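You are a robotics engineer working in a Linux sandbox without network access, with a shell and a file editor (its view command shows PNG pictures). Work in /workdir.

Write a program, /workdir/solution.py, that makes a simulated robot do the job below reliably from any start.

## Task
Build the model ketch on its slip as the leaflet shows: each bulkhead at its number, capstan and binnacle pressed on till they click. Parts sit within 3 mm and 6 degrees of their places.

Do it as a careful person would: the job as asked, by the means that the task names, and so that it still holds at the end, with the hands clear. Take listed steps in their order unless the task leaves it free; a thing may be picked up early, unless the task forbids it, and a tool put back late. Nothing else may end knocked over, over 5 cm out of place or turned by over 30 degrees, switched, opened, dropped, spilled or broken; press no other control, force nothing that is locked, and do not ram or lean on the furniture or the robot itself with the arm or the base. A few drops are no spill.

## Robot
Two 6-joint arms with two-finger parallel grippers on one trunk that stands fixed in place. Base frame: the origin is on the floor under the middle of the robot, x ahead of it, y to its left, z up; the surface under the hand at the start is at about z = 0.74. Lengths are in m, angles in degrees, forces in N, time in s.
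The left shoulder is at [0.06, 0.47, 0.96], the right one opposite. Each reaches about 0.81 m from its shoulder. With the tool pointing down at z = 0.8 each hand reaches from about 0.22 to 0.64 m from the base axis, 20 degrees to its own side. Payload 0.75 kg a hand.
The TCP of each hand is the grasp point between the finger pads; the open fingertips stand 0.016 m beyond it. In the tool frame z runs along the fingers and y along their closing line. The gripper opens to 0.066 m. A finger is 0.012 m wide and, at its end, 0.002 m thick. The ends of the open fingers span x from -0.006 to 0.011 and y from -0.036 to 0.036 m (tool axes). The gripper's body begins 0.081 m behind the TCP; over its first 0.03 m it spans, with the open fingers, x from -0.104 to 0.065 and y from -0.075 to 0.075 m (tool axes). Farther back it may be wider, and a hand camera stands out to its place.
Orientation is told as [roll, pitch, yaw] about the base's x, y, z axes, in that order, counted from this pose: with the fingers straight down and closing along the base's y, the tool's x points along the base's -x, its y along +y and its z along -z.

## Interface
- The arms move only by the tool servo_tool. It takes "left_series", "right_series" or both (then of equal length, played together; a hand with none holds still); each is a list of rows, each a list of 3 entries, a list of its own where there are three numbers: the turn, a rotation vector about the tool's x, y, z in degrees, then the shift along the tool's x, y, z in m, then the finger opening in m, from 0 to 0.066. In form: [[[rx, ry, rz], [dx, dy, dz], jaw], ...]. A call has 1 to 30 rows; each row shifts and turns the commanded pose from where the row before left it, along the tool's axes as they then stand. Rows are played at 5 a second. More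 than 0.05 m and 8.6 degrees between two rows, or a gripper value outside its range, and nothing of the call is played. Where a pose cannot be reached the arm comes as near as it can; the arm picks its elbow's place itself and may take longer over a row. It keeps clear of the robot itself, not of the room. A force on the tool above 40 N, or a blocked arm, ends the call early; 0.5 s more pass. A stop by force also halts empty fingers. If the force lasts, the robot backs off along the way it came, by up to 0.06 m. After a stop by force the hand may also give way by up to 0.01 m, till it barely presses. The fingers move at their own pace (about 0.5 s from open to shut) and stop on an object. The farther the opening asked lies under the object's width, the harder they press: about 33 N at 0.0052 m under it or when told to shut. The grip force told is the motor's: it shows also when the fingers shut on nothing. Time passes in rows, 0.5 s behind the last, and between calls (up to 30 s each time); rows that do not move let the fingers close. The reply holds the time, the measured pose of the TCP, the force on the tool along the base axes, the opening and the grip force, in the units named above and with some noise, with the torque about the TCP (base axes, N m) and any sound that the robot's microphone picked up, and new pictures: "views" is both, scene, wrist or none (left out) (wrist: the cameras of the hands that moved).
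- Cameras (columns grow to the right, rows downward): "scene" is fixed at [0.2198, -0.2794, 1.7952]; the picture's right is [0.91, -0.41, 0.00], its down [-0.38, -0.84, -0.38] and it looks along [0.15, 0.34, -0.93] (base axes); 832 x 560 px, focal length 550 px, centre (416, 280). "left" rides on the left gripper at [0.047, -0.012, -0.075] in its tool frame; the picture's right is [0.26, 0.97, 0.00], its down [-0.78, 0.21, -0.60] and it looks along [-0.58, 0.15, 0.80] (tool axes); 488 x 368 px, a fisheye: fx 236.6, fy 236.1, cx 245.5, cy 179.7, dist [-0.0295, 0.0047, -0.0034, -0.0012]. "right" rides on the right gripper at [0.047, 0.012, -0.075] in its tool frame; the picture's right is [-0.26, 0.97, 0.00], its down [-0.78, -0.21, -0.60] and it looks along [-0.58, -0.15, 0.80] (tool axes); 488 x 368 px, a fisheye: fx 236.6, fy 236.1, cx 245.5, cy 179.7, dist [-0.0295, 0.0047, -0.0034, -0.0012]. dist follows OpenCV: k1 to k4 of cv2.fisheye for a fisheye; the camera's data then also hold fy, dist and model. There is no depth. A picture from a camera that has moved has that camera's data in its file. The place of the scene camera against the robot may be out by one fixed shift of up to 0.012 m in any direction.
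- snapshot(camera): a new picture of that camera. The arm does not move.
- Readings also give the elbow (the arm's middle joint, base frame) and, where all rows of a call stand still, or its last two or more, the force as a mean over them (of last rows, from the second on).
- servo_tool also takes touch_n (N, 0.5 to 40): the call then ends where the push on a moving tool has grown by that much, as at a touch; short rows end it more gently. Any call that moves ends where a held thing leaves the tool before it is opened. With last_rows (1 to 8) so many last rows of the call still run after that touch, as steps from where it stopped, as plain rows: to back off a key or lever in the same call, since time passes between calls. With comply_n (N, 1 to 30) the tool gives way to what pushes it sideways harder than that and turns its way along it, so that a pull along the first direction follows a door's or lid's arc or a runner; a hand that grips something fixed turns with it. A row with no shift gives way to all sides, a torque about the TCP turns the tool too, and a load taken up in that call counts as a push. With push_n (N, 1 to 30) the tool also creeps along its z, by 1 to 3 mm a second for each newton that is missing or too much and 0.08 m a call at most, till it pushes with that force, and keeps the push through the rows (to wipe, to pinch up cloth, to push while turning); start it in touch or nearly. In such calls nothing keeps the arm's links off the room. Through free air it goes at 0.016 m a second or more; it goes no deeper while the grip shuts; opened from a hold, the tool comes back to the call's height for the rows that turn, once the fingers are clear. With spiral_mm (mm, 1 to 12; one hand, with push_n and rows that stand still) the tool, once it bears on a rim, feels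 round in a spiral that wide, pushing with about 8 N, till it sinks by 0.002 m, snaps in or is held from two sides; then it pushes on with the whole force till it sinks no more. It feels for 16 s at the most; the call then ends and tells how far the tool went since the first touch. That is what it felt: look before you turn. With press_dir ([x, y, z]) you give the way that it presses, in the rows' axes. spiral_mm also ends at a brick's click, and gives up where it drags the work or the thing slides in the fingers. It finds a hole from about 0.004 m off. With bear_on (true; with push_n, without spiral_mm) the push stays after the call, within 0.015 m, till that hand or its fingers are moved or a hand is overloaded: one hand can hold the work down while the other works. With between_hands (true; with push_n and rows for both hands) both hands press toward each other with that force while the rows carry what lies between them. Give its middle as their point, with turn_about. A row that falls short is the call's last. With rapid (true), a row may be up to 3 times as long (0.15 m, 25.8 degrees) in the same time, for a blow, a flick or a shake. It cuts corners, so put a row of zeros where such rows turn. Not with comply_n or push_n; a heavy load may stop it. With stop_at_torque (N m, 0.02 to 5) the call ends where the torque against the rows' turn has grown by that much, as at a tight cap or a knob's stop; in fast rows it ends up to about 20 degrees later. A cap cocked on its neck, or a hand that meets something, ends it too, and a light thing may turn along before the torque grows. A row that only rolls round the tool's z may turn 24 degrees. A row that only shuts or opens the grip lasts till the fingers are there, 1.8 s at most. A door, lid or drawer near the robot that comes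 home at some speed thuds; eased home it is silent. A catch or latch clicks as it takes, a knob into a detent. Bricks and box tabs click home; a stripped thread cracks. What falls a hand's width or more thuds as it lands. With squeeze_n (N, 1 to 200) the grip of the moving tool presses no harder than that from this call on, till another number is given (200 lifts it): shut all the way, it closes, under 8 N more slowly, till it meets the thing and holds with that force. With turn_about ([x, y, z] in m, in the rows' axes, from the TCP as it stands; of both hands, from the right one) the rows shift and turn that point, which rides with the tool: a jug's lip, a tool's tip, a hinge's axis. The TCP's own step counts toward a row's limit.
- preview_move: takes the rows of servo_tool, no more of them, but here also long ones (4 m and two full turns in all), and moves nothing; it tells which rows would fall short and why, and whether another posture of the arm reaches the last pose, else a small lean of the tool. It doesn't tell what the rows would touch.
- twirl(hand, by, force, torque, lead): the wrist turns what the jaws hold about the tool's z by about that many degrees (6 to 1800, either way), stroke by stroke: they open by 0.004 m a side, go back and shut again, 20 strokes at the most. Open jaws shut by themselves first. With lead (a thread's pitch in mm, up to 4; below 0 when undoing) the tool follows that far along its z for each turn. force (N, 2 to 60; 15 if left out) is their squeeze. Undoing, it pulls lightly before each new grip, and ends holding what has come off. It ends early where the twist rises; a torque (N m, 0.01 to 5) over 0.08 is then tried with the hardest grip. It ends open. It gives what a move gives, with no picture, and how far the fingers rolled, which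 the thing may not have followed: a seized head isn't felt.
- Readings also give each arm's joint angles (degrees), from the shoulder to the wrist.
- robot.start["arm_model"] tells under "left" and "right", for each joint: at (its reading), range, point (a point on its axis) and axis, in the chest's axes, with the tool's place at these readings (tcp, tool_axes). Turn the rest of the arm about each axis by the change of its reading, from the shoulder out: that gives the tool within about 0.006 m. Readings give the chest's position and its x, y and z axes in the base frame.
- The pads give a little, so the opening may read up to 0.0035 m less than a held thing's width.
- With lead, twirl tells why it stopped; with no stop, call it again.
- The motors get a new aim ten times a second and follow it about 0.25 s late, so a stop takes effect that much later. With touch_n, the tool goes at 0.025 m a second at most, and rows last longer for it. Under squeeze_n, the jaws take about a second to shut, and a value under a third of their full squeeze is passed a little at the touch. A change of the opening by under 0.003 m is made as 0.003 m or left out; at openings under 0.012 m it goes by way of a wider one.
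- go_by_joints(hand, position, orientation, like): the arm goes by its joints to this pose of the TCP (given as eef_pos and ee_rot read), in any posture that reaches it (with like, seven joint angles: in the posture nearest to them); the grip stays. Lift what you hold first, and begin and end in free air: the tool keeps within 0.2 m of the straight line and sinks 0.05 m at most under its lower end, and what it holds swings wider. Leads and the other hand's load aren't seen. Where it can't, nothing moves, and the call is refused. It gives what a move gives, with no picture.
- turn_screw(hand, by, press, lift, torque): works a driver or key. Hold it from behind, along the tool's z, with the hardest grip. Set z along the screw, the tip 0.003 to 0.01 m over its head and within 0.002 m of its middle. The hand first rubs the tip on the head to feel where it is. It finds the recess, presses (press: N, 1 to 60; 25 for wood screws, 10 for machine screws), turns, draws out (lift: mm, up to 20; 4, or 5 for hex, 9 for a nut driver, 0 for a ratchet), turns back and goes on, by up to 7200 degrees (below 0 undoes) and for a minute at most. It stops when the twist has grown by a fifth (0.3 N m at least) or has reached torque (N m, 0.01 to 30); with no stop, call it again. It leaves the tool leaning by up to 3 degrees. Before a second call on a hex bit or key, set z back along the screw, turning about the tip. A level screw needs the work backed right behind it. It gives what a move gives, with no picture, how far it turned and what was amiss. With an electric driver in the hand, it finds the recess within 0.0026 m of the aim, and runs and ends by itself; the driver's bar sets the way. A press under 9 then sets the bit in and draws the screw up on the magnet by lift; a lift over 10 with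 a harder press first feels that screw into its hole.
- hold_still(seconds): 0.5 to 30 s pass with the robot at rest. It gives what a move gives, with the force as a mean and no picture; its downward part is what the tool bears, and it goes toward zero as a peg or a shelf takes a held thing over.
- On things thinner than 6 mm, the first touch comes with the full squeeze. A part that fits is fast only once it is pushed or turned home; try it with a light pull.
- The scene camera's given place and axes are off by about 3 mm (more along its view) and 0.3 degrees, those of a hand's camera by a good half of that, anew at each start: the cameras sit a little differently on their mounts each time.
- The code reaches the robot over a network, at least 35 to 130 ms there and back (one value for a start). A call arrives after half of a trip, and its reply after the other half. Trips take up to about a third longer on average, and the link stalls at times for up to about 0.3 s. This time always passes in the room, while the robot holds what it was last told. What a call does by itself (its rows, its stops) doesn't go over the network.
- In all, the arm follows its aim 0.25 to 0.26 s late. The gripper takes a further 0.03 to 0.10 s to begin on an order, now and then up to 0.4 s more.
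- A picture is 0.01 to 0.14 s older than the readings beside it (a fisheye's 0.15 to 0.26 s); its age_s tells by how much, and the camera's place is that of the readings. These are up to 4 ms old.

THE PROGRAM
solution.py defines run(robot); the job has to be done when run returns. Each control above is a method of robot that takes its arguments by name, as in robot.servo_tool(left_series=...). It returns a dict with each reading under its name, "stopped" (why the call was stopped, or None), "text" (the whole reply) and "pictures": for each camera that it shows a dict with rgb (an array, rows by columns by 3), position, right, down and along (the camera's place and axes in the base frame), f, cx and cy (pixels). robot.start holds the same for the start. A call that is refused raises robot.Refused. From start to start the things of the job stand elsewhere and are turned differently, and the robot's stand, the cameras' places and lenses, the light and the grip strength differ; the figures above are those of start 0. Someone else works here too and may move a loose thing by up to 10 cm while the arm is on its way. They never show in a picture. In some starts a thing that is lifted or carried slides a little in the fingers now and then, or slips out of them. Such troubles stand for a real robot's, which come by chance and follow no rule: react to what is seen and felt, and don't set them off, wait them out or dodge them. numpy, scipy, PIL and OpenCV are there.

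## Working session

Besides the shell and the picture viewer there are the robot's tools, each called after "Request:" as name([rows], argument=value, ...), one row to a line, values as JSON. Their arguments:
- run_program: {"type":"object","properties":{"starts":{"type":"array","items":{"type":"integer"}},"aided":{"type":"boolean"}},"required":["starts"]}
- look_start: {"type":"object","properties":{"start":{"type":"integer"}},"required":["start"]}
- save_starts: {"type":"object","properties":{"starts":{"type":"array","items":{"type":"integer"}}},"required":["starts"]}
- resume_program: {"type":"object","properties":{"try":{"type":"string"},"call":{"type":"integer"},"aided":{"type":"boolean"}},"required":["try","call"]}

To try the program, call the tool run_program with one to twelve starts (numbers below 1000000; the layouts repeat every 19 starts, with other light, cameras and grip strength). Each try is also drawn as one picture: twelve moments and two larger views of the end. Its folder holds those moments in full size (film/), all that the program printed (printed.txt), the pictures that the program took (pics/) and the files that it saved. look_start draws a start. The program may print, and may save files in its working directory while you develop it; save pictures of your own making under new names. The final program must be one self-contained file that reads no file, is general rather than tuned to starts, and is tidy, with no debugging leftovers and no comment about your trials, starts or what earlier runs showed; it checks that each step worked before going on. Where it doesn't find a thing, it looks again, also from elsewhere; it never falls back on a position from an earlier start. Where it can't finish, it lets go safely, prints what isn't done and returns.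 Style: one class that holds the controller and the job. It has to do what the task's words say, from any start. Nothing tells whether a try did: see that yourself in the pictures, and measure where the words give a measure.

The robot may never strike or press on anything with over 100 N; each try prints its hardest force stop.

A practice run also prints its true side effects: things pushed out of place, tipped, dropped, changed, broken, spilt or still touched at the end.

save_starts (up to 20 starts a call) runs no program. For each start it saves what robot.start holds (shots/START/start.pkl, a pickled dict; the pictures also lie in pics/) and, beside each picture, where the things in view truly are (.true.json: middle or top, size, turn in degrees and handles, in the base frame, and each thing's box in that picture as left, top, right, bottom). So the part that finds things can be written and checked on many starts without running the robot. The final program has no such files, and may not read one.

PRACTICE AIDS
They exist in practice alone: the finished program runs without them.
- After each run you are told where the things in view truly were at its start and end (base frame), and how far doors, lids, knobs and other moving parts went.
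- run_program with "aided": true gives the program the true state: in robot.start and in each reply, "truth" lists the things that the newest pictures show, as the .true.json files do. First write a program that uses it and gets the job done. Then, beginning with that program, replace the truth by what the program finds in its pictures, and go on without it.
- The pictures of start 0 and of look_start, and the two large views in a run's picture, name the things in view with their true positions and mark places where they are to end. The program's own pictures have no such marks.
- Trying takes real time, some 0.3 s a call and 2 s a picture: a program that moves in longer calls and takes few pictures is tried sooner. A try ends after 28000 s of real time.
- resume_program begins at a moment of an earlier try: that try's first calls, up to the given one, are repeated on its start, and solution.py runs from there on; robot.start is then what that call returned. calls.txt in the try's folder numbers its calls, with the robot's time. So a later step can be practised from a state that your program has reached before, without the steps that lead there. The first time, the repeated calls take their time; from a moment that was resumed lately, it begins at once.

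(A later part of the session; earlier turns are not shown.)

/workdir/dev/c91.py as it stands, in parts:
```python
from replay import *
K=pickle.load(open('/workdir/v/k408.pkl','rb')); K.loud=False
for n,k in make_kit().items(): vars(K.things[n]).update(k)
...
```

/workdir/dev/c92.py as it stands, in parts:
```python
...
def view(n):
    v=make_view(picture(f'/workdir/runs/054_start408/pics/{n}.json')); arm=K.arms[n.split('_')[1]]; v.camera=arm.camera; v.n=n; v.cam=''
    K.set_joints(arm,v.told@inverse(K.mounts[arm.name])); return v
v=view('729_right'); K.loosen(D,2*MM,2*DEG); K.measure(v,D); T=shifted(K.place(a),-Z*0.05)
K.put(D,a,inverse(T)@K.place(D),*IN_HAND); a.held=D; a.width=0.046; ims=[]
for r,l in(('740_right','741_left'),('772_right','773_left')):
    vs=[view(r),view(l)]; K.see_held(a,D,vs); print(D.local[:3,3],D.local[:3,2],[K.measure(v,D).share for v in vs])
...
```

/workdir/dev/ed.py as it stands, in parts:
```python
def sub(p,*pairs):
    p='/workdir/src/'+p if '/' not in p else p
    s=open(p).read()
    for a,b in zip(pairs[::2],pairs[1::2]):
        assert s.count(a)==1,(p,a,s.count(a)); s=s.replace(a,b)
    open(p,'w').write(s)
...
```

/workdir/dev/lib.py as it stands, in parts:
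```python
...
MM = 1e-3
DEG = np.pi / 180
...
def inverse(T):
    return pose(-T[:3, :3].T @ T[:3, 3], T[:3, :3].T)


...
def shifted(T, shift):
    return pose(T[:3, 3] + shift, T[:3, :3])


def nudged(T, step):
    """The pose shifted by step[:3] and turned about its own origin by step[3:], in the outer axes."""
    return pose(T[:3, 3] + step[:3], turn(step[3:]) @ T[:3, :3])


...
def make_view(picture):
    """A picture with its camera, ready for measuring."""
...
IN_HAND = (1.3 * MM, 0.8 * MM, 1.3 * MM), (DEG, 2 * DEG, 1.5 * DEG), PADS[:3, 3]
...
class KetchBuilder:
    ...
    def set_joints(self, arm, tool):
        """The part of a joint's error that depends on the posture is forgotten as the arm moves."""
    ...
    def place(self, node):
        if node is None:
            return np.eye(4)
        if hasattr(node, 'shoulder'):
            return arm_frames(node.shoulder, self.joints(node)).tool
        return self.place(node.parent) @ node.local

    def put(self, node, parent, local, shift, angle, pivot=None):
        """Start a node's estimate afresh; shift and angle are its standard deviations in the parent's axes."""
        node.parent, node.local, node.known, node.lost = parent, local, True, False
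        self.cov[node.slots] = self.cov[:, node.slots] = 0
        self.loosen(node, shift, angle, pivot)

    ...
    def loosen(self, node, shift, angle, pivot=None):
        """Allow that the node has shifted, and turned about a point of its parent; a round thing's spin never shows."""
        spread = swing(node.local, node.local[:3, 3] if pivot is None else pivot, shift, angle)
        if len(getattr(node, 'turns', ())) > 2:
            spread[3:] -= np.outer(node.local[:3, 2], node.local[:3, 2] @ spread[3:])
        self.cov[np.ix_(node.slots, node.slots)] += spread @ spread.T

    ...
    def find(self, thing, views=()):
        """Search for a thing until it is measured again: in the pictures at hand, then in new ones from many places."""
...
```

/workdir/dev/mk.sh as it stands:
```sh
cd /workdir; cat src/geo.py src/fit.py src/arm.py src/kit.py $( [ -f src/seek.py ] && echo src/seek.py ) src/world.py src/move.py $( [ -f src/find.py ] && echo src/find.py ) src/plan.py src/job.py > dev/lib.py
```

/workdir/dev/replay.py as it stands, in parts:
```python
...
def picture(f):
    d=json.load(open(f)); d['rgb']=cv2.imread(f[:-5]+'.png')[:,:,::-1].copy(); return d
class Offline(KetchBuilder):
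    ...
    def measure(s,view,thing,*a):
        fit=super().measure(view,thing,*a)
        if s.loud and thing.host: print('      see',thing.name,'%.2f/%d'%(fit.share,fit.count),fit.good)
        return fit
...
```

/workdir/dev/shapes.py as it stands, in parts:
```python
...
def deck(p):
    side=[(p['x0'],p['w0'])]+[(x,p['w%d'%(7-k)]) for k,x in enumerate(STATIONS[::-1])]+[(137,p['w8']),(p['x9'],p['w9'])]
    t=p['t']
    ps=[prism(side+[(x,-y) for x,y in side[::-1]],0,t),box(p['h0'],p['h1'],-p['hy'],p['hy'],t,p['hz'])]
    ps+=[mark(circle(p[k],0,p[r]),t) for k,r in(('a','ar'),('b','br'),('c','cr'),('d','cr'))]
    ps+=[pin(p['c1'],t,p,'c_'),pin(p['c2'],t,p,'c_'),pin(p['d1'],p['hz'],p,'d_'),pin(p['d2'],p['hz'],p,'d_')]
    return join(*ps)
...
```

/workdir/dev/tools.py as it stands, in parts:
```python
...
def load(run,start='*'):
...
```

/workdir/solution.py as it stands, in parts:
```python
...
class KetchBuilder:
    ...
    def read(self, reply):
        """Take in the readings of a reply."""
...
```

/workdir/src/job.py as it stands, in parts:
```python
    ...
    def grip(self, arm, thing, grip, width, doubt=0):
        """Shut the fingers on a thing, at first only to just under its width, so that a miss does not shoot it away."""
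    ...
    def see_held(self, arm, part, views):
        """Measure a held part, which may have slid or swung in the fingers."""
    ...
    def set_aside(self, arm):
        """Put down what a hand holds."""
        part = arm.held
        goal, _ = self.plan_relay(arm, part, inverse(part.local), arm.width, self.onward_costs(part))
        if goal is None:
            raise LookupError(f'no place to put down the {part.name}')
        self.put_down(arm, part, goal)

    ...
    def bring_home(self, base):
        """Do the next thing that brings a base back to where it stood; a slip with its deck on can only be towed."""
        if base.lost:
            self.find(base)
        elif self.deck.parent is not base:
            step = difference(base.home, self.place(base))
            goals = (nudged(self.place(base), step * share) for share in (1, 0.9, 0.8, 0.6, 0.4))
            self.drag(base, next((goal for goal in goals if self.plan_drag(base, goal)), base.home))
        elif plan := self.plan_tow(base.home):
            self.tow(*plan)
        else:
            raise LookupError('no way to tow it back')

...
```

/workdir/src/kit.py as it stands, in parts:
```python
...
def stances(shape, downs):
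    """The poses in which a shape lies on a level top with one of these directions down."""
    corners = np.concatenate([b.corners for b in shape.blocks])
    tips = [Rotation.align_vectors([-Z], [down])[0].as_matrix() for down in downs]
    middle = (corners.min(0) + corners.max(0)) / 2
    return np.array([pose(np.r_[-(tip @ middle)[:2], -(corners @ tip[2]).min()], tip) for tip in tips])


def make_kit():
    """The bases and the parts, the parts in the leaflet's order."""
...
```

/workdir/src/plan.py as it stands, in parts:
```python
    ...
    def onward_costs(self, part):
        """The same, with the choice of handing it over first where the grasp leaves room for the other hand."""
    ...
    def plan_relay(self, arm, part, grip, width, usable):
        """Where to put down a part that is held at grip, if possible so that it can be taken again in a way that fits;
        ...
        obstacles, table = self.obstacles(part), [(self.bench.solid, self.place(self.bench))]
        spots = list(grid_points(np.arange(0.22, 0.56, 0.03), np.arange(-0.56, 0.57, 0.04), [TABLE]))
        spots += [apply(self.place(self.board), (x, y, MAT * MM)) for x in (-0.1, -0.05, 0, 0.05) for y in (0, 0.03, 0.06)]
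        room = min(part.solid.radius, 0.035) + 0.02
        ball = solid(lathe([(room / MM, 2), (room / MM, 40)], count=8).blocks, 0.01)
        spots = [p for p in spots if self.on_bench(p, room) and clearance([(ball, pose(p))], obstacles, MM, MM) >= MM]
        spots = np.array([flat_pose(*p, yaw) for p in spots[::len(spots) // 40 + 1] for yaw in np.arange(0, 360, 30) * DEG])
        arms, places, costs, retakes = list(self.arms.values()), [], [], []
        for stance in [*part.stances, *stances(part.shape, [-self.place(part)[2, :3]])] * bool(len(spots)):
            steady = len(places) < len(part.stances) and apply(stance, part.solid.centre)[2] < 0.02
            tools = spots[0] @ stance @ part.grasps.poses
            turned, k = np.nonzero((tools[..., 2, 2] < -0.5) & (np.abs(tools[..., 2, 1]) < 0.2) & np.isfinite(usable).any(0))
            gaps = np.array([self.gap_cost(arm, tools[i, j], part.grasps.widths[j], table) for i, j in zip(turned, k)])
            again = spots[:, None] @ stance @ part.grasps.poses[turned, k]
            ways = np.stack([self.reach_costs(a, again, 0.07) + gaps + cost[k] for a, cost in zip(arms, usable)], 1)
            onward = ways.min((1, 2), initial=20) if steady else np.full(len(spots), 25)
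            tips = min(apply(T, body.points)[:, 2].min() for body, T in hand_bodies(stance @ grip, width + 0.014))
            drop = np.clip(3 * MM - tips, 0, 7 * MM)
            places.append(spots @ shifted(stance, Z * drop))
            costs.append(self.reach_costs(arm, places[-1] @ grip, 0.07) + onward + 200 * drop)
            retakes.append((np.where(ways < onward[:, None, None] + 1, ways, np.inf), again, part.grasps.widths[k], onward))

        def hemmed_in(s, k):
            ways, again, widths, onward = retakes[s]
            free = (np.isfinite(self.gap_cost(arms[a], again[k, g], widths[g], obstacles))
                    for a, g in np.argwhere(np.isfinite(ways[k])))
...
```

```bash
cd /workdir; cat src/seek.py; cat src/find.py
```

```text
# ---------------------------------------------------------------- finding things by their colours
# A colour is given against the bench's wood, in logarithms, by its ranges of red less green, of blue less green and of
# brightness.

PALETTE = {'bench': ((-0.05, 0.05), (-0.07, 0.07), (-0.7, 0.3)),
           'wood': ((0.0, 0.14), (-0.28, -0.06), (-1.0, 0.2)), 'mat': ((-0.5, -0.3), (0.0, 0.13), (-1.0, -0.2)),
           'brown': ((0.16, 0.26), (-0.15, -0.02), (-0.7, 0.0)), 'mahogany': ((0.18, 0.4), (-0.28, 0.1), (-1.7, -0.55)),
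           'iron': ((-0.18, 0.0), (0.1, 0.3), (-1.8, -0.55)), 'brass': ((-0.25, 0.3), (-1.2, -0.42), (-1.5, 0.3)),
           'spar': ((0.12, 0.27), (-0.38, -0.19), (-0.9, 0.1)), 'white': ((-0.14, -0.05), (0.14, 0.25), (-0.25, 0.7)),
           'red': ((0.5, 0.95), (0.0, 0.2), (-1.1, 0.0)), 'orange': ((0.27, 0.42), (-0.62, -0.33), (-1.2, 0.0)),
           'yellow': ((-0.04, 0.1), (-1.15, -0.5), (-1.2, 0.1)), 'green': ((-0.85, -0.45), (-0.4, -0.18), (-1.1, -0.2)),
           'blue': ((-0.85, -0.4), (0.42, 0.65), (-1.0, 0.1)), 'purple': ((0.05, 0.25), (0.5, 0.9), (-1.0, 0.0))}


def alike(first, second):
    """Whether two colours of the palette overlap."""
    return all(a[0] < b[1] and b[0] < a[1] for a, b in zip(PALETTE[first], PALETTE[second]))


def grid_points(*axes):
    return np.stack(np.meshgrid(*axes, indexing='ij'), -1).reshape(-1, len(axes))


def balance(view):
    """Express a picture's colours against the wood in it, and note where it shows nothing but the hands."""
    pixels = project(view, grid_points(np.arange(0.25, 0.65, 0.01), np.arange(-0.6, 0.6, 0.01), [TABLE]))
    shades = np.log(sample(view.smooth, pixels[in_picture(view, pixels)]) + 10)
    red, green, blue = shades.T
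    wood = shades[(0 < red - green) & (red - green < 0.3) & (0.08 < green - blue) & (green - blue < 0.6) & (green > 4)]
    tones = np.log(view.smooth + 10) - (np.median(wood, 0) if len(wood) > 20 else np.log([170, 148, 115]))
    red, green, blue = np.moveaxis(tones, 2, 0)
    view.tones = np.dstack([red - green, blue - green, tones.mean(2)]).astype(np.float32)
    height, width = view.rgb.shape[:2]
    pixels = grid_points(np.arange(1.5, height, 4), np.arange(1.5, width, 4))[:, ::-1]
    far = view.pose[:3, 3] + pixel_rays(view, pixels) * (0.2 if view.fisheye else 1.1)
    free = (in_picture(view, pixels, 2) & in_sight(view, far)).reshape(height // 4, width // 4)
    view.free = cv2.resize(free.astype(np.float32), (width, height))


def colour_map(view, colour):
    """How much each pixel looks like a colour of the palette."""
    if colour not in view.maps:
        if not hasattr(view, 'tones'):
            balance(view)
        miss = (view.tones - np.clip(view.tones, *np.float32(PALETTE[colour]).T)) / np.float32((0.05, 0.05, 0.15))
        view.maps[colour] = np.exp(-np.sum(miss ** 2, 2) / 2) * view.free + 0.25 * (1 - view.free)
    return view.maps[colour]


def spots(views, key, points, taken, count):
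    """Those of the points where the pictures best show a spot of the key's colour and size; taken are coats of
    other things, as arrays of corners."""
    score = 0
    for view in views:
        shown = colour_map(view, key.colour) * view.free
        for corners in taken:
            outline = cv2.convexHull(np.clip(project(view, corners), -1e4, 1e4).astype(np.int32))
            cv2.polylines(cv2.fillConvexPoly(shown, outline, 0), [outline], True, 0, 5)
        width = 0.3 * key.size * view.focal[0] / np.linalg.norm(points.mean(0) - view.pose[:3, 3])
        surround = key.outlined * (key.size < 0.1) * cv2.GaussianBlur(shown, (0, 0), 2.5 * width)
        shown = cv2.GaussianBlur(shown, (0, 0), width) - surround
        pixels = project(view, points)
        score = score + np.sqrt(np.maximum(sample(shown, pixels), 0) * in_picture(view, pixels))
    found = []
    while len(found) < count and score.max() > 0.1:
        found.append(points[score.argmax()])
        score = score * (np.linalg.norm(points - found[-1], axis=1) > min(0.6 * key.size, 0.03))
    return found


def coat_scores(views, coats, poses):
    """How well the pictures' colours agree with a thing at each of the poses; at most 1."""
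    if len(poses) > 1000:
        return np.concatenate([coat_scores(views, coats, some) for some in np.array_split(poses, len(poses) // 1000 + 1)])
    axes, origins = poses[:, :3, :3], poses[:, None, :3, 3]
    angles = np.arange(12) * np.pi / 6
    total = weights = 1e-6
    for view, coat in ((view, coat) for view in views for coat in coats):
        def shown(points):
            return sample(colour_map(view, coat.colour), project(view, points @ axes.transpose(0, 2, 1) + origins))

        sight = unit((view.pose[:3, 3] - origins) @ axes - coat.centre)
        slant = np.maximum(np.sum(coat.normals * sight, 2), 0)
        facing = np.minimum(3 * slant, 1)
        score = np.sum(facing * shown(coat.points), 1) / (facing.sum(1) + 1e-6)
        if coat.outlined:
            first = unit(np.cross(sight, (0.5, 0.6, 0.7)))
            ways = np.cos(angles)[:, None] * first + np.sin(angles)[:, None] * np.cross(sight, first)
            distance = np.linalg.norm(origins - view.pose[:3, 3], axis=2, keepdims=True)
            margin = 1.5 * MM + 0.04 * coat.size + 0.8 * distance / view.focal[0]
            ring = coat.corners[np.argmax(ways @ coat.corners.T, 2)] + margin * ways
            score = score - shown(np.concatenate([ring, (ring + np.roll(ring, 1, 1)) / 2], 1)).mean(1)
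        weight = np.sqrt(slant.mean(1) * coat.area) * (2 if coat.key else 1)
        total, weights = total + weight * score, weights + weight
    return total / weights


def scatter(thing, poses, spread, random):
    """The poses, each shifted and turned about the thing's middle by a random step of the spread."""
    steps, out = random.normal(size=(len(poses), spread.shape[1])) @ spread.T, poses.copy()
    out[:, :3, :3] = Rotation.from_rotvec(steps[:, 3:]).as_matrix() @ poses[:, :3, :3]
    out[:, :3, 3] += steps[:, :3] + (poses - out)[:, :3, :3] @ thing.solid.centre
    return out


def climb(views, thing, poses, spread, keep):
    """Improve the poses whose colours agree best by random steps; gives them best first, with their scores."""
    random = np.random.default_rng(0)
    poses = poses[np.argsort(-coat_scores(views, thing.coats, poses))[:keep]]
    for scale in (1, 1, 0.6, 0.6, 0.35, 0.2):
        variants = scatter(thing, np.repeat(poses, 24, 0), scale * spread, random)
        variants[::24] = poses
        scores = coat_scores(views, thing.coats, variants).reshape(-1, 24)
        poses, scores = variants[scores.argmax(1) + 24 * np.arange(len(scores))], scores.max(1)
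    return poses[np.argsort(-scores)], np.sort(scores)[::-1]


def distinct(thing, poses, shift, angle):
    """The indices of the poses that are not like an earlier one."""
    kept, trace = [], 1 + 2 * np.cos(angle)
    for k, T in enumerate(poses):
        same = (np.trace((T @ thing.turns)[:, :3, :3] @ poses[j, :3, :3].T, axis1=1, axis2=2).max() > trace
                and np.linalg.norm(apply(T, thing.solid.centre) - apply(poses[j], thing.solid.centre)) < shift for j in kept)
        if not any(same):
            kept.append(k)
    return kept


def poses_at(point, key, tips, count):
    """Poses that put a key at the point, with the thing tipped in the given ways and turned in so many; a long key
    takes more turns."""
    count *= 1 + len(key.anchors) // 3
    yaws = np.array([turn(Z * 2 * np.pi * k / count) for k in range(count)])
    poses = np.tile(np.eye(4), (len(key.anchors), len(tips), count, 1, 1))
    poses[..., :3, :3] = yaws @ np.array(tips)[:, None]
    poses[..., :3, 3] = point - np.einsum('a...ij,aj->a...i', poses[..., :3, :3], key.anchors)
    return poses.reshape(-1, 4, 4)


def play_of(shift, angle):
    """A spread of shifts along the base's axes and turns about them."""
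    return swing(np.eye(4), np.zeros(3), shift, angle)


def recognise(views, thing, poses, spread, others):
    """Fit a thing's edges from each of the poses; gives the fit whose edges and colours agree best."""
    def ranked(starts, reaches, spacing):
        fits = []
        for T in starts:
            about = spread.copy()
            about[:3] += np.cross(spread[3:].T, -T[:3, :3] @ thing.solid.centre).T
            fits.append(fit_shape(views, thing.shape, T, about, others, reaches, spacing=spacing))
        for fit, score in zip(fits, coat_scores(views, thing.coats, np.array([fit.pose for fit in fits]))):
            fit.score = score
        return sorted(fits, key=lambda fit: -fit.merit - 0.3 * fit.score)

    poses = np.array([fit.pose for fit in ranked(poses, (8, 5), 4.0)])
    poses = poses[distinct(thing, poses, 3 * MM, 10 * DEG)[:5]]
    if thing.twin is not None:
        poses = np.r_[poses, poses[:2] @ thing.twin]
    best = ranked(poses, (5, 3, 2, 2), 2.5)[0]
    if best.share > 0.75 or best.score < 0.25:
        return best
    starts = [best.pose] * 8 + ([] if thing.twin is None else [best.pose @ thing.twin] * 4)
    poses = scatter(thing, np.array(starts), 0.6 * spread, np.random.default_rng(0))
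    return ranked([best.pose, *poses], (6, 4, 3, 2, 2), 2.5)[0]


def any_attitude(views, thing, key, point, others):
    """Fit a thing whose key is at the point, however it is turned."""
    if len(thing.turns) > 2:
        tips = [turn(X * angle * DEG) for angle in range(0, 181, 30 if len(key.anchors) == 1 else 10)]
    else:
        downs = [down for down in grid_points(*[(-1, 0, 1)] * 3) if 0 < np.abs(down).sum() < 3]
        tips = [Rotation.align_vectors([-Z], [down])[0].as_matrix() for down in downs]
    poses, _ = climb(views, thing, poses_at(point, key, tips, 16), play_of(2 * MM, 0), 300)
    poses = poses[distinct(thing, poses, 1, 20 * DEG)[:48]]
    if thing.solid.radius > 0.036:
        poses, _ = climb(views, thing, poses, play_of(2 * MM, 8 * DEG), 24)
    return recognise(views, thing, poses, play_of(3 * MM, 15 * DEG), others)


def any_slide(views, thing, tool, grip, others):
    """Fit a held thing that may have slid and swung between the fingers."""
    steps = grid_points(*[np.arange(-9, 10, 3) * MM] * 2, np.arange(-48, 49, 6) * DEG)
    poses = np.array([tool @ PADS @ pose((x, 0, z), turn(Y * angle)) @ inverse(PADS) @ grip for x, z, angle in steps])
    scores = coat_scores(views, thing.coats, poses) - np.sum((steps * (20, 20, 0.3)) ** 2, 1)
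    poses = poses[np.argsort(-scores)[:200]]
    poses = poses[distinct(thing, poses, 4 * MM, 8 * DEG)[:24]]
    return recognise(views, thing, np.r_[poses, [tool @ grip]], play_of(2 * MM, 5 * DEG), others)


def astray(T, goal):
    """How far a base stands from a goal, with its turn counted as a length."""
    return np.linalg.norm(difference(T, goal) * (1, 1, 0, 0, 0, 0.12))


def skew_of(tool, width, shares):
    """A change of a grasp, in the tool's frame, by shares of what leaves each finger at its side of a thing so wide."""
    up = tool[2, :3]
    turns = unit(np.cross(Y, up)) * min(6 * MM / width, 35 * DEG), Y * 8 * DEG, up * min(13 * MM / width, 48 * DEG)
    return PADS @ pose(np.array([shares[0], 0, shares[1]]) * 3 * MM, turn(shares[2:] @ turns)) @ inverse(PADS)


def aim_off(tries):
    """Where to aim beside the measured seat after so many tries that landed on its rim."""
    return (tries > 1) * 0.9 * MM * np.array([np.cos(2.4 * tries), np.sin(2.4 * tries), 0])

    # ------------------------------------------------------------ finding things

    def overview(self, second=False):
        """A picture of the scene camera with the arms swung out of its way; a second one shows what they hid before."""
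        points = grid_points(np.arange(0.22, 0.65, 0.03), np.arange(-0.55, 0.6, 0.03), [TABLE])
        eye = Record(pose=self.place(self.scene), screens=[])
        for arm in self.arms.values():
            postures = [REST] + [UPRIGHT + np.r_[waist, 0, 0, 0, 0, 0] * DEG for waist in (-30, -60, -90)]
            postures = np.array(postures + [ASIDE] * (arm.name == 'right'))
            free = np.array([in_sight(eye, points, self.screens(arm, q)) for q in postures])
            best = np.argmax(free.mean(1) + 0.04 * postures[:, 0])
            q = postures[np.argmax((free & ~free[best]).sum(1) + postures[:, 0]) if second else best]
            if not arm.held and np.abs(self.joints(arm) - q).max() > 8 * DEG:
                self.travel(arm, q)
        view = self.snap(self.scene)
        self.set_screens(view)
        return view

    def look(self, point, things=(), sights=(), ranges=(0.15, 0.2), arms=None):
        """A picture of a place from the nearest free hand that can take one."""
        arms = arms or sorted(self.arms.values(), key=lambda arm: np.linalg.norm(arm.shoulder - point))
        for ranges, arm in product((ranges, (0.24, 0.29, 0.35, 0.42)), arms):
            q = None if arm.held else self.viewpoint(arm, point, things, sights, ranges)
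            if q is not None:
                self.travel(arm, q, WIDEST)
                view = self.snap(arm.camera)
                view.sight = self.sight(arm.camera, point)
                self.set_screens(view)
                self.observe(view, *self.landmarks(point)[:None if arm.calibrated else 1])
                return view
        raise RuntimeError('no camera has a place to look from')

    def landmarks(self, point):
        """The bases near a point, the nearest first."""
        bases = [(np.linalg.norm(self.middle(base) - point), base) for base in (self.slip, self.rack, self.board) if not base.lost]
        return [base for distance, base in sorted(bases, key=lambda pair: pair[0]) if distance < 0.33]

    def find(self, thing, views=()):
        """Search for a thing until it is measured again: in the pictures at hand, then in new ones from many places."""
        locate = self.locate_bench if thing is self.bench else self.locate_part if thing.host else self.locate_base
        places = [self.middle(thing)[:2]] * thing.known + [(0.4, y) for y in (-0.4, -0.15, 0.15, 0.4)]
        looks = [partial(self.look, np.r_[place, TABLE + 0.03], ranges=(0.26, 0.32)) for place in places if self.arms['left'].calibrated]
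        thing.refuted = []
        for look in [None] * bool(views) + [self.overview, *looks, partial(self.overview, True)]:
            try:
                if locate(thing, *([look()] if look else views)):
                    return
            except RuntimeError as trouble:
                print(f'looking for the {thing.name}: {trouble}')
                thing.lost = True
        raise LookupError(f'the {thing.name} is nowhere to be seen')

    def locate_bench(self, bench, view):
        """The bench stands square in front of the robot."""
        spread = play_of((0.025, 0.07, 0), Z * 0.5 * DEG)
        fits = [seek_shape(view, bench.shape, flat_pose(x, 0.05, TABLE, 0), spread) for x in np.arange(0.55, 0.81, 0.05)]
        scores = coat_scores([view], bench.coats, np.array([fit.pose for fit in fits]))
        fit = fits[np.argmax(scores + [fit.merit for fit in fits])]
        if fit.share > 0.3:
            self.put(bench, None, fit.pose, (0.015, 0.015, 0.3 * MM), (0.05 * DEG, 0.05 * DEG, DEG))
            self.measure(view, bench, 0.3)
        return not bench.lost

    def bench_points(self, view, height):
        """Points at a height over that part of the bench where the view can show loose things."""
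        points = grid_points(np.arange(0.1, 0.85, 0.004), np.arange(-0.65, 0.7, 0.004), [TABLE + height])
        x, y, _ = apply(inverse(self.place(self.bench)), points).T
        near = np.linalg.norm(points - view.pose[:3, 3], axis=1) < (0.45 if view.fisheye else np.inf)
        return points[(-0.4 < x) & (x < np.where(np.abs(y) < 0.27, -0.05, 0.08)) & (np.abs(y) < 0.595) & near]

    def key_spots(self, views, thing, key, points, count):
        taken = [apply(self.place(other), c.corners) for other in self.known(thing, self.bench) if not other.lost
                 for c in other.coats if alike(c.colour, key.colour)]
        return spots(views, key, points, taken, count) if len(points) else []

    def level_pose(self, view, thing, height):
        """Where one picture shows a big thing that stands level at a height over the bench, or None."""
        seeds = [poses_at(point, key, [np.eye(3)], 36) for key in thing.keys
                 for point in self.key_spots([view], thing, key, self.bench_points(view, height + key.centre[2]),
                                             90 if key.size > 0.1 else 6)]
        if not seeds:
            return None
        poses = np.array([poses[coat_scores([view], thing.coats, poses).argmax()] for poses in seeds])
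        poses, _ = climb([view], thing, poses, play_of((0.012, 0.012, 0), Z * 4 * DEG), len(poses))
        poses = poses[distinct(thing, poses, 0.02, 8 * DEG)[:6]]
        poses = poses if thing.twin is None else np.r_[poses, poses[:3] @ thing.twin]
        others = self.shapes(self.root(thing), *self.riders(self.root(thing)))
        fits = [seek_shape(view, thing.shape, T, play_of((0.012, 0.012, 2 * MM), Z * 2.5 * DEG), others, 2) for T in poses]
        scores = coat_scores([view], thing.coats, np.array([fit.pose for fit in fits]))
        best = np.argmax(scores + [fit.merit for fit in fits])
        return fits[best].pose if fits[best].share > 0.45 and scores[best] > min(0.4, 1 - fits[best].share) else None

    def nearby_pose(self, view, base):
        """Where one picture shows the edges of a base, or of the deck on it, around where it was; or None."""
        guide = self.deck if self.deck.parent is base else base
        place, spread = self.place(guide), play_of((0.02, 0.02, 2 * MM), Z * 4 * DEG)
        fits = [seek_shape(view, guide.shape, nudged(place, np.r_[x, y, 0, 0, 0, 3 * yaw]), spread, tries=2)
                for x, y, yaw in product((0, -0.06, 0.06), repeat=3)]
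        fit = max(fits, key=lambda fit: fit.merit)
        return fit.pose @ inverse(place) @ self.place(base) if fit.share > 0.4 else None

    def locate_base(self, base, view):
        """The slip's colours do not show under its deck. A rack keeps its way round."""
        T = None if self.deck.parent is base else self.level_pose(view, base, 0)
        if T is None and base.known:
            T = self.nearby_pose(view, base)
        if T is None:
            return False
        yaw = yaw_of(T) + np.pi * (base is self.rack and T[:3, 0] @ base.local[:3, 0] < 0)
        self.put(base, None, flat_pose(*T[:2, 3], TABLE, yaw), (0.015, 0.015, 0.3 * MM), (0.1 * DEG, 0.1 * DEG, 2 * DEG))
        self.shows(view, base)
        return not self.arms['left'].calibrated or self.verify(base)

    def take_stock(self, view, base):
        """Tell which part stands in which place of a base, by the colours and edges in all its pictures so far."""
        parts = [part for part in self.parts if part.store == base.name]
        if parts:
            poses = self.place(base) @ base.places
            shares = np.array([[fit_shape([view], part.shape, T, play_of(MM, DEG), (), (3, 2)).share for T in poses]
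                               for part in parts])
            base.stock += np.array([coat_scores([view], part.keys, poses) for part in parts]) + shares - shares.mean(0)
            for k, place in zip(*linear_sum_assignment(base.stock, maximize=True)):
                self.put(parts[k], base, base.places[place], (0.6 * MM, 1.5 * MM, 0.5 * MM), DEG)
                parts[k].lost = base.stock[k, place] < 0.2

    def guess_usual(self, view, part):
        """Suppose a part to be in its store, in its seat or lying level, if the picture suggests it."""
        base, host = self.things.get(part.store), self.things[part.host]
        others = [other.local[:3, 3] for other in self.known(part) if other.parent is base and not other.lost]
        places = [(base, place) for place in (base.places if base else ())
                  if not any(np.linalg.norm(place[:3, 3] - other) < 0.01 for other in others)]
        places += [(host, part.seat)] * (self.slip is self.root(host) and part.touched)
        if places:
            scores = coat_scores([view], part.coats, np.array([self.place(parent) @ local for parent, local in places]))
            if scores.max() > 0.15:
                self.put(part, *places[scores.argmax()], (0.6 * MM, 1.5 * MM, 0.5 * MM + 4 * MM * part.touched), DEG)
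                return True
        T = self.level_pose(view, part, MAT * MM) if part is self.deck else None
        if T is not None:
            self.put(part, None, T, (0.01, 0.01, 3 * MM), 1.5 * DEG)
            self.measure(view, part)
        return T is not None

    def verify(self, thing):
        """Measure a thing from two sides; it counts as lost unless it shows."""
        sights, seen = [], []
        for _ in range(2):
            view = self.look(self.middle(thing), [thing], sights)
            sights.append(view.sight)
            seen.append(self.shows(view, thing))
        thing.lost = seen.count(True) <= seen.count(False)
        return not thing.lost

    def shows(self, view, thing):
        """Whether a picture shows a thing where it is supposed to be (None: out of sight). Its colours have to show
        too, unless its edges leave no doubt."""
        if self.deck.parent is thing:
            seen = self.observe(view, self.deck)
            return seen['slip'] or seen['deck']
        seen = self.observe(view, thing)[thing.name]
        plain = thing.host is None or (thing.share > 0.75 and thing.store != 'rack')
        return seen and (plain or self.looks_like(view, thing))

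    def looks_like(self, view, part):
        """Whether a picture shows a part's colours at its place, rather than those of another part from its store."""
        place = self.place(part)[None]
        rivals = [coat_scores([view], other.keys, place)[0] for other in self.parts if other.store == part.store == 'rack']
        return bool(coat_scores([view], part.coats, place)[0] > 0.15
                    and coat_scores([view], part.keys, place)[0] + 0.25 > max(rivals, default=-1))

    def likely_places(self, view, part):
        """Where a picture suggests that a part lies, as (score, view, key, pose); parts are laid out on their board."""
        found, others = [], self.shapes(part)
        for key in part.keys:
            for point in self.key_spots([view], part, key, self.bench_points(view, 0.018), 10):
                poses = poses_at(point, key, part.stances[:, :3, :3], 16)
                poses, scores = climb([view], part, poses, play_of((3 * MM, 3 * MM, 0), Z * 10 * DEG), 4)
                around = project(view, point + grid_points(*[np.linspace(-1, 1, 12) * (key.size + 0.025)] * 2, [0]))
                colours = [sample(colour_map(view, colour), around) for colour in (key.colour, 'yellow')]
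                clutter = np.max(colours, 0).mean()
                covered = not in_sight(view, np.array([[*point[:2], TABLE + 0.01]]), others)[0]
                off_board = (np.abs(apply(inverse(self.place(self.board)), point)[:2]) > (0.21, 0.2)).any()
                doubt = 1.5 * max(clutter - (key.size / (key.size + 0.025)) ** 2 / 4, 0) + 0.3 * covered
                if scores[0] - doubt > 0.2:
                    up, score = poses[0, 2, :3], scores[0] - doubt - 0.5 * (off_board and not part.touched)
                    uppermost = max(part.keys, key=lambda key: key.area * np.maximum(key.normals @ up, 0).mean())
                    found.append((score, view, uppermost, poses[0]))
        return found

    def locate_part(self, part, *views):
        """Look for a part at its usual places, then wherever the pictures suggest it; tells whether it was found."""
        if self.guess_usual(views[0], part):
            guess = self.middle(part)
            part.lost = not self.verify(part) or np.linalg.norm(self.middle(part) - guess) > 0.015
            if not part.lost:
                return True
        places = [place for view in views for place in self.likely_places(view, part)]
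        for _, view, key, T in sorted(places, key=lambda place: -place[0])[:2 + len(views)]:
            point = apply(T, key.centre)
            if sum(np.linalg.norm(point - other) < 0.02 for other in part.refuted) < 2:
                part.refuted.append(point)
                if self.examine(view, part, key, T):
                    return True
        part.known = False
        return False

    def examine(self, first, part, key, T):
        """Look from two sides at what a first picture suggested, and fit the part there in any attitude."""
        point, views = apply(T, key.centre), []
        back = unit(first.pose[:3, 3] - point)
        around = grid_points(*[np.arange(-0.018, 0.019, 0.003)] * 2, [0])
        for heights in (np.arange(-0.018, 0.13 if part.touched else 0.03, 0.003), np.arange(-0.018, 0.019, 0.003)):
            self.put(part, None, shifted(T, point - apply(T, key.centre)), 0.01, 10 * DEG)
            part.lost = True
            views.append(self.look(point, [part], [view.sight for view in views]))
            points = (point + around[:, None] + np.outer(heights, back / back[2])).reshape(-1, 3)
            found = self.key_spots([first, *views][-2:], part, key, points[points[:, 2] > TABLE], 1)
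            if not found:
                return False
            point = found[0]
        fit = any_attitude(views, part, key, point, self.shapes(part))
        solids = [(base.solid, self.place(base)) for base in (self.slip, self.rack, self.board) if not base.lost]
        sunk = max(TABLE - apply(fit.pose, part.solid.points)[:, 2].min(), -clearance([(part.solid, fit.pose)], solids, 0))
        if fit.share > 0.33 and fit.score > min(0.35, 0.6 - fit.share / 2) and sunk < 6 * MM:
            self.put(part, None, fit.pose, 2 * MM, 4 * DEG)
            seen = self.measure(views[1], part, max(0.4, 1 - 1.2 * fit.share)).good
            part.lost = not (seen and any(self.looks_like(view, part) for view in views))
        return not part.lost

    def survey(self):
        """Find everything, and calibrate each arm by looking at the two bases nearest to it."""
        bases, views = [self.slip, self.board, self.rack], [self.overview()]
        for base in [self.bench] + bases:
            self.find(base, views)
            self.take_stock(views[0], base)
        self.guess_usual(views[0], self.deck)
        for arm in self.arms.values():
            for base in sorted(bases, key=lambda base: np.linalg.norm(self.middle(base) - arm.shoulder))[1::-1]:
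                sights = []
                for _ in range(2):
                    view = self.look(self.middle(base), [base], sights, (0.2, 0.26), [arm])
                    self.take_stock(view, base)
                    sights.append(view.sight)
                    views += [view] * (base is self.board)
            arm.calibrated = True
        for base in bases:
            base.home = self.place(base)
        for part in self.parts:
            if part.lost:
                with suppress(LookupError):
                    self.find(part, views)

    @staticmethod
    def root(thing):
        """What a thing stands on in the end, short of the bench."""
        while thing.parent is not None and not hasattr(thing.parent, 'shoulder'):
            thing = thing.parent
        return thing
```

```bash
cd /workdir; grep -n "def stances" -A14 src/kit.py; cat dev/ed.py; cat > dev/p1.py <<'EOF'
from ed import sub
sub('plan.py', """        for stance in [*part.stances, *stances(part.shape, [-self.place(part)[2, :3]])] * bool(len(spots)):""",
"""        for stance in [*part.stances, *stances(part.shape, [-self.place(part)[2, :3], grip[:3, 2]])] * bool(len(spots)):""",
"""            drop = np.clip(3 * MM - tips, 0, 7 * MM)""",
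"""            drop = np.clip(3 * MM - tips, 0, 7 * MM if steady else 0.025)""")
sub('job.py', """        if base.lost:
            self.find(base)
        elif self.deck.parent is not base:""",
"""        if base.lost:
            self.find(base)
        elif busy := [arm for arm in self.arms.values() if arm.held]:
            self.set_aside(busy[0])
        elif self.deck.parent is not base:""")
EOF
cd dev; PYTHONPATH=. python3 p1.py; cd ..; sh dev/mk.sh; cat > dev/c101.py <<'EOF'
from replay import *
import time
K=pickle.load(open('/workdir/v/k408.pkl','rb')); K.loud=False
for n,k in make_kit().items(): vars(K.things[n]).update(k)
D=K.things['dinghy']; a=K.arms['right']; b=K.arms['left']
def view(n):
    v=make_view(picture(f'/workdir/runs/054_start408/pics/{n}.json')); arm=K.arms[n.split('_')[1]]; v.camera=arm.camera; v.n=n; v.cam=''
    K.set_joints(arm,v.told@inverse(K.mounts[arm.name])); return v
v=view('729_right'); K.loosen(D,2*MM,2*DEG); K.measure(v,D); T=shifted(K.place(a),-Z*0.05)
L=inverse(T)@K.place(D); print('true',L[:3,3],L[:3,2])
for flip in (0,1):
    K.put(D,a,L@D.twin if flip else L,*IN_HAND); a.held=D; a.width=0.046
    for r,l in(('740_right','741_left'),('772_right','773_left')):
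        vs=[view(r),view(l)]; K.see_held(a,D,vs); print(flip,D.local[:3,3].round(4),D.local[:3,2].round(2),[round(K.measure(v,D).share,2) for v in vs])
rng=np.random.default_rng(0)
for k in range(8):
    M=nudged(L@D.twin if k%2 else L,np.r_[rng.uniform(-1,1,3)*(8,1,14)*MM,0,rng.uniform(-60,60)*DEG,0]); K.put(D,a,M,*IN_HAND)
    t=time.time(); g,c=K.plan_relay(a,D,inverse(M),a.width,K.onward_costs(D)); print(k,M[:3,3].round(3),None if g is None else (g[:3,3].round(3),g[:3,2].round(2)),round(c,1),round(time.time()-t,1))
EOF
cd dev; python3 c101.py
```

```text
184:def stances(shape, downs):
185-    """The poses in which a shape lies on a level top with one of these directions down."""
186-    corners = np.concatenate([b.corners for b in shape.blocks])
187-    tips = [Rotation.align_vectors([-Z], [down])[0].as_matrix() for down in downs]
188-    middle = (corners.min(0) + corners.max(0)) / 2
189-    return np.array([pose(np.r_[-(tip @ middle)[:2], -(corners @ tip[2]).min()], tip) for tip in tips])
190-
191-
192-def make_kit():
193-    """The bases and the parts, the parts in the leaflet's order."""
194-    tilts, steep = (0, 12, 25, 35, 45), (0, 15, 28, 40, 52, 65, 78, 90, 110, 135)
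195-    both = tilts + tuple(-tilt for tilt in tilts[1:])
196-
197-    def kind(shape, grasps=(), turns=1, host=None, x=0, z=0, entry=(0, 0), downs=(-Z,), clicks=False, twin=None,
198-             store=None, places=(), least=0.5, top=None):
def sub(p,*pairs):
    p='/workdir/src/'+p if '/' not in p else p
    s=open(p).read()
    for a,b in zip(pairs[::2],pairs[1::2]):
        assert s.count(a)==1,(p,a,s.count(a)); s=s.replace(a,b)
    open(p,'w').write(s)
def cut(p,start,end,new):
    """replace from start (inclusive) up to end (exclusive; None = end of file)"""
    p='/workdir/src/'+p if '/' not in p else p
    s=open(p).read(); assert s.count(start)==1,(p,start,s.count(start)); i=s.index(start); j=len(s) if end is None else s.index(end,i+1)
    open(p,'w').write(s[:i]+new+s[j:])
true [ 0.    -0.     0.016] [ 0.128  0.002 -0.992]
0 [ 0.001 -0.001  0.017] [ 0.12  0.   -0.99] [np.float64(0.91), np.float64(0.72)]
0 [ 0.001 -0.001  0.017] [ 0.14  0.   -0.99] [np.float64(0.87), np.float64(0.61)]
1 [ 0.001 -0.001  0.017] [ 0.12  0.02 -0.99] [np.float64(0.93), np.float64(0.7)]
1 [ 0.001 -0.001  0.017] [ 0.15  0.02 -0.99] [np.float64(0.89), np.float64(0.58)]
0 [ 0.002 -0.001  0.004] (array([ 0.334, -0.116,  0.757]), array([ 0.79, -0.45,  0.42])) 26.7 2.1
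1 [0.007 0.001 0.005] (array([ 0.34 , -0.12 ,  0.756]), array([-0., -0., -1.])) 10.7 1.4
2 [0.001 0.001 0.025] (array([ 0.344, -0.126,  0.751]), array([-0.46,  0.8 ,  0.39])) 25.1 1.7
3 [ 0.008 -0.001  0.008] (array([ 0.4  , -0.12 ,  0.761]), array([ 0.,  0., -1.])) 12.0 1.4
4 [ 0.006 -0.     0.011] (array([ 0.341, -0.122,  0.75 ]), array([-0.14,  0.25,  0.96])) 26.7 2.1
5 [-0.005 -0.001  0.006] (array([ 0.34 , -0.12 ,  0.756]), array([-0., -0., -1.])) 10.9 2.0
6 [ 0.002 -0.     0.03 ] (array([0.4 , 0.04, 0.74]), array([0., 0., 1.])) 4.9 1.3
7 [0.005 0.    0.007] (array([ 0.34 , -0.12 ,  0.756]), array([ 0.,  0., -1.])) 10.9 1.7
```

```bash
cd /workdir
cat dev/use.sh dev/final.sh dev/m5.py; sh dev/use.sh m5; python3 -c "import ast;ast.parse(open('solution.py').read())"; wc -l solution.py
```

```text
cd /workdir; sh dev/mk.sh; cat dev/lib.py dev/harness.py dev/$1.py > solution.py; python3 -m pyflakes solution.py 2>/dev/null | head; python3 -c "import ast;ast.parse(open('solution.py').read())"
cd /workdir; sh dev/mk.sh; cat dev/lib.py src/main.py > solution.py; python3 dev/wrap.py solution.py
def main(d):
    if RESUME: d.read(d.robot.start)
    d.note('UNDONE',d.build())
2675 solution.py
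```

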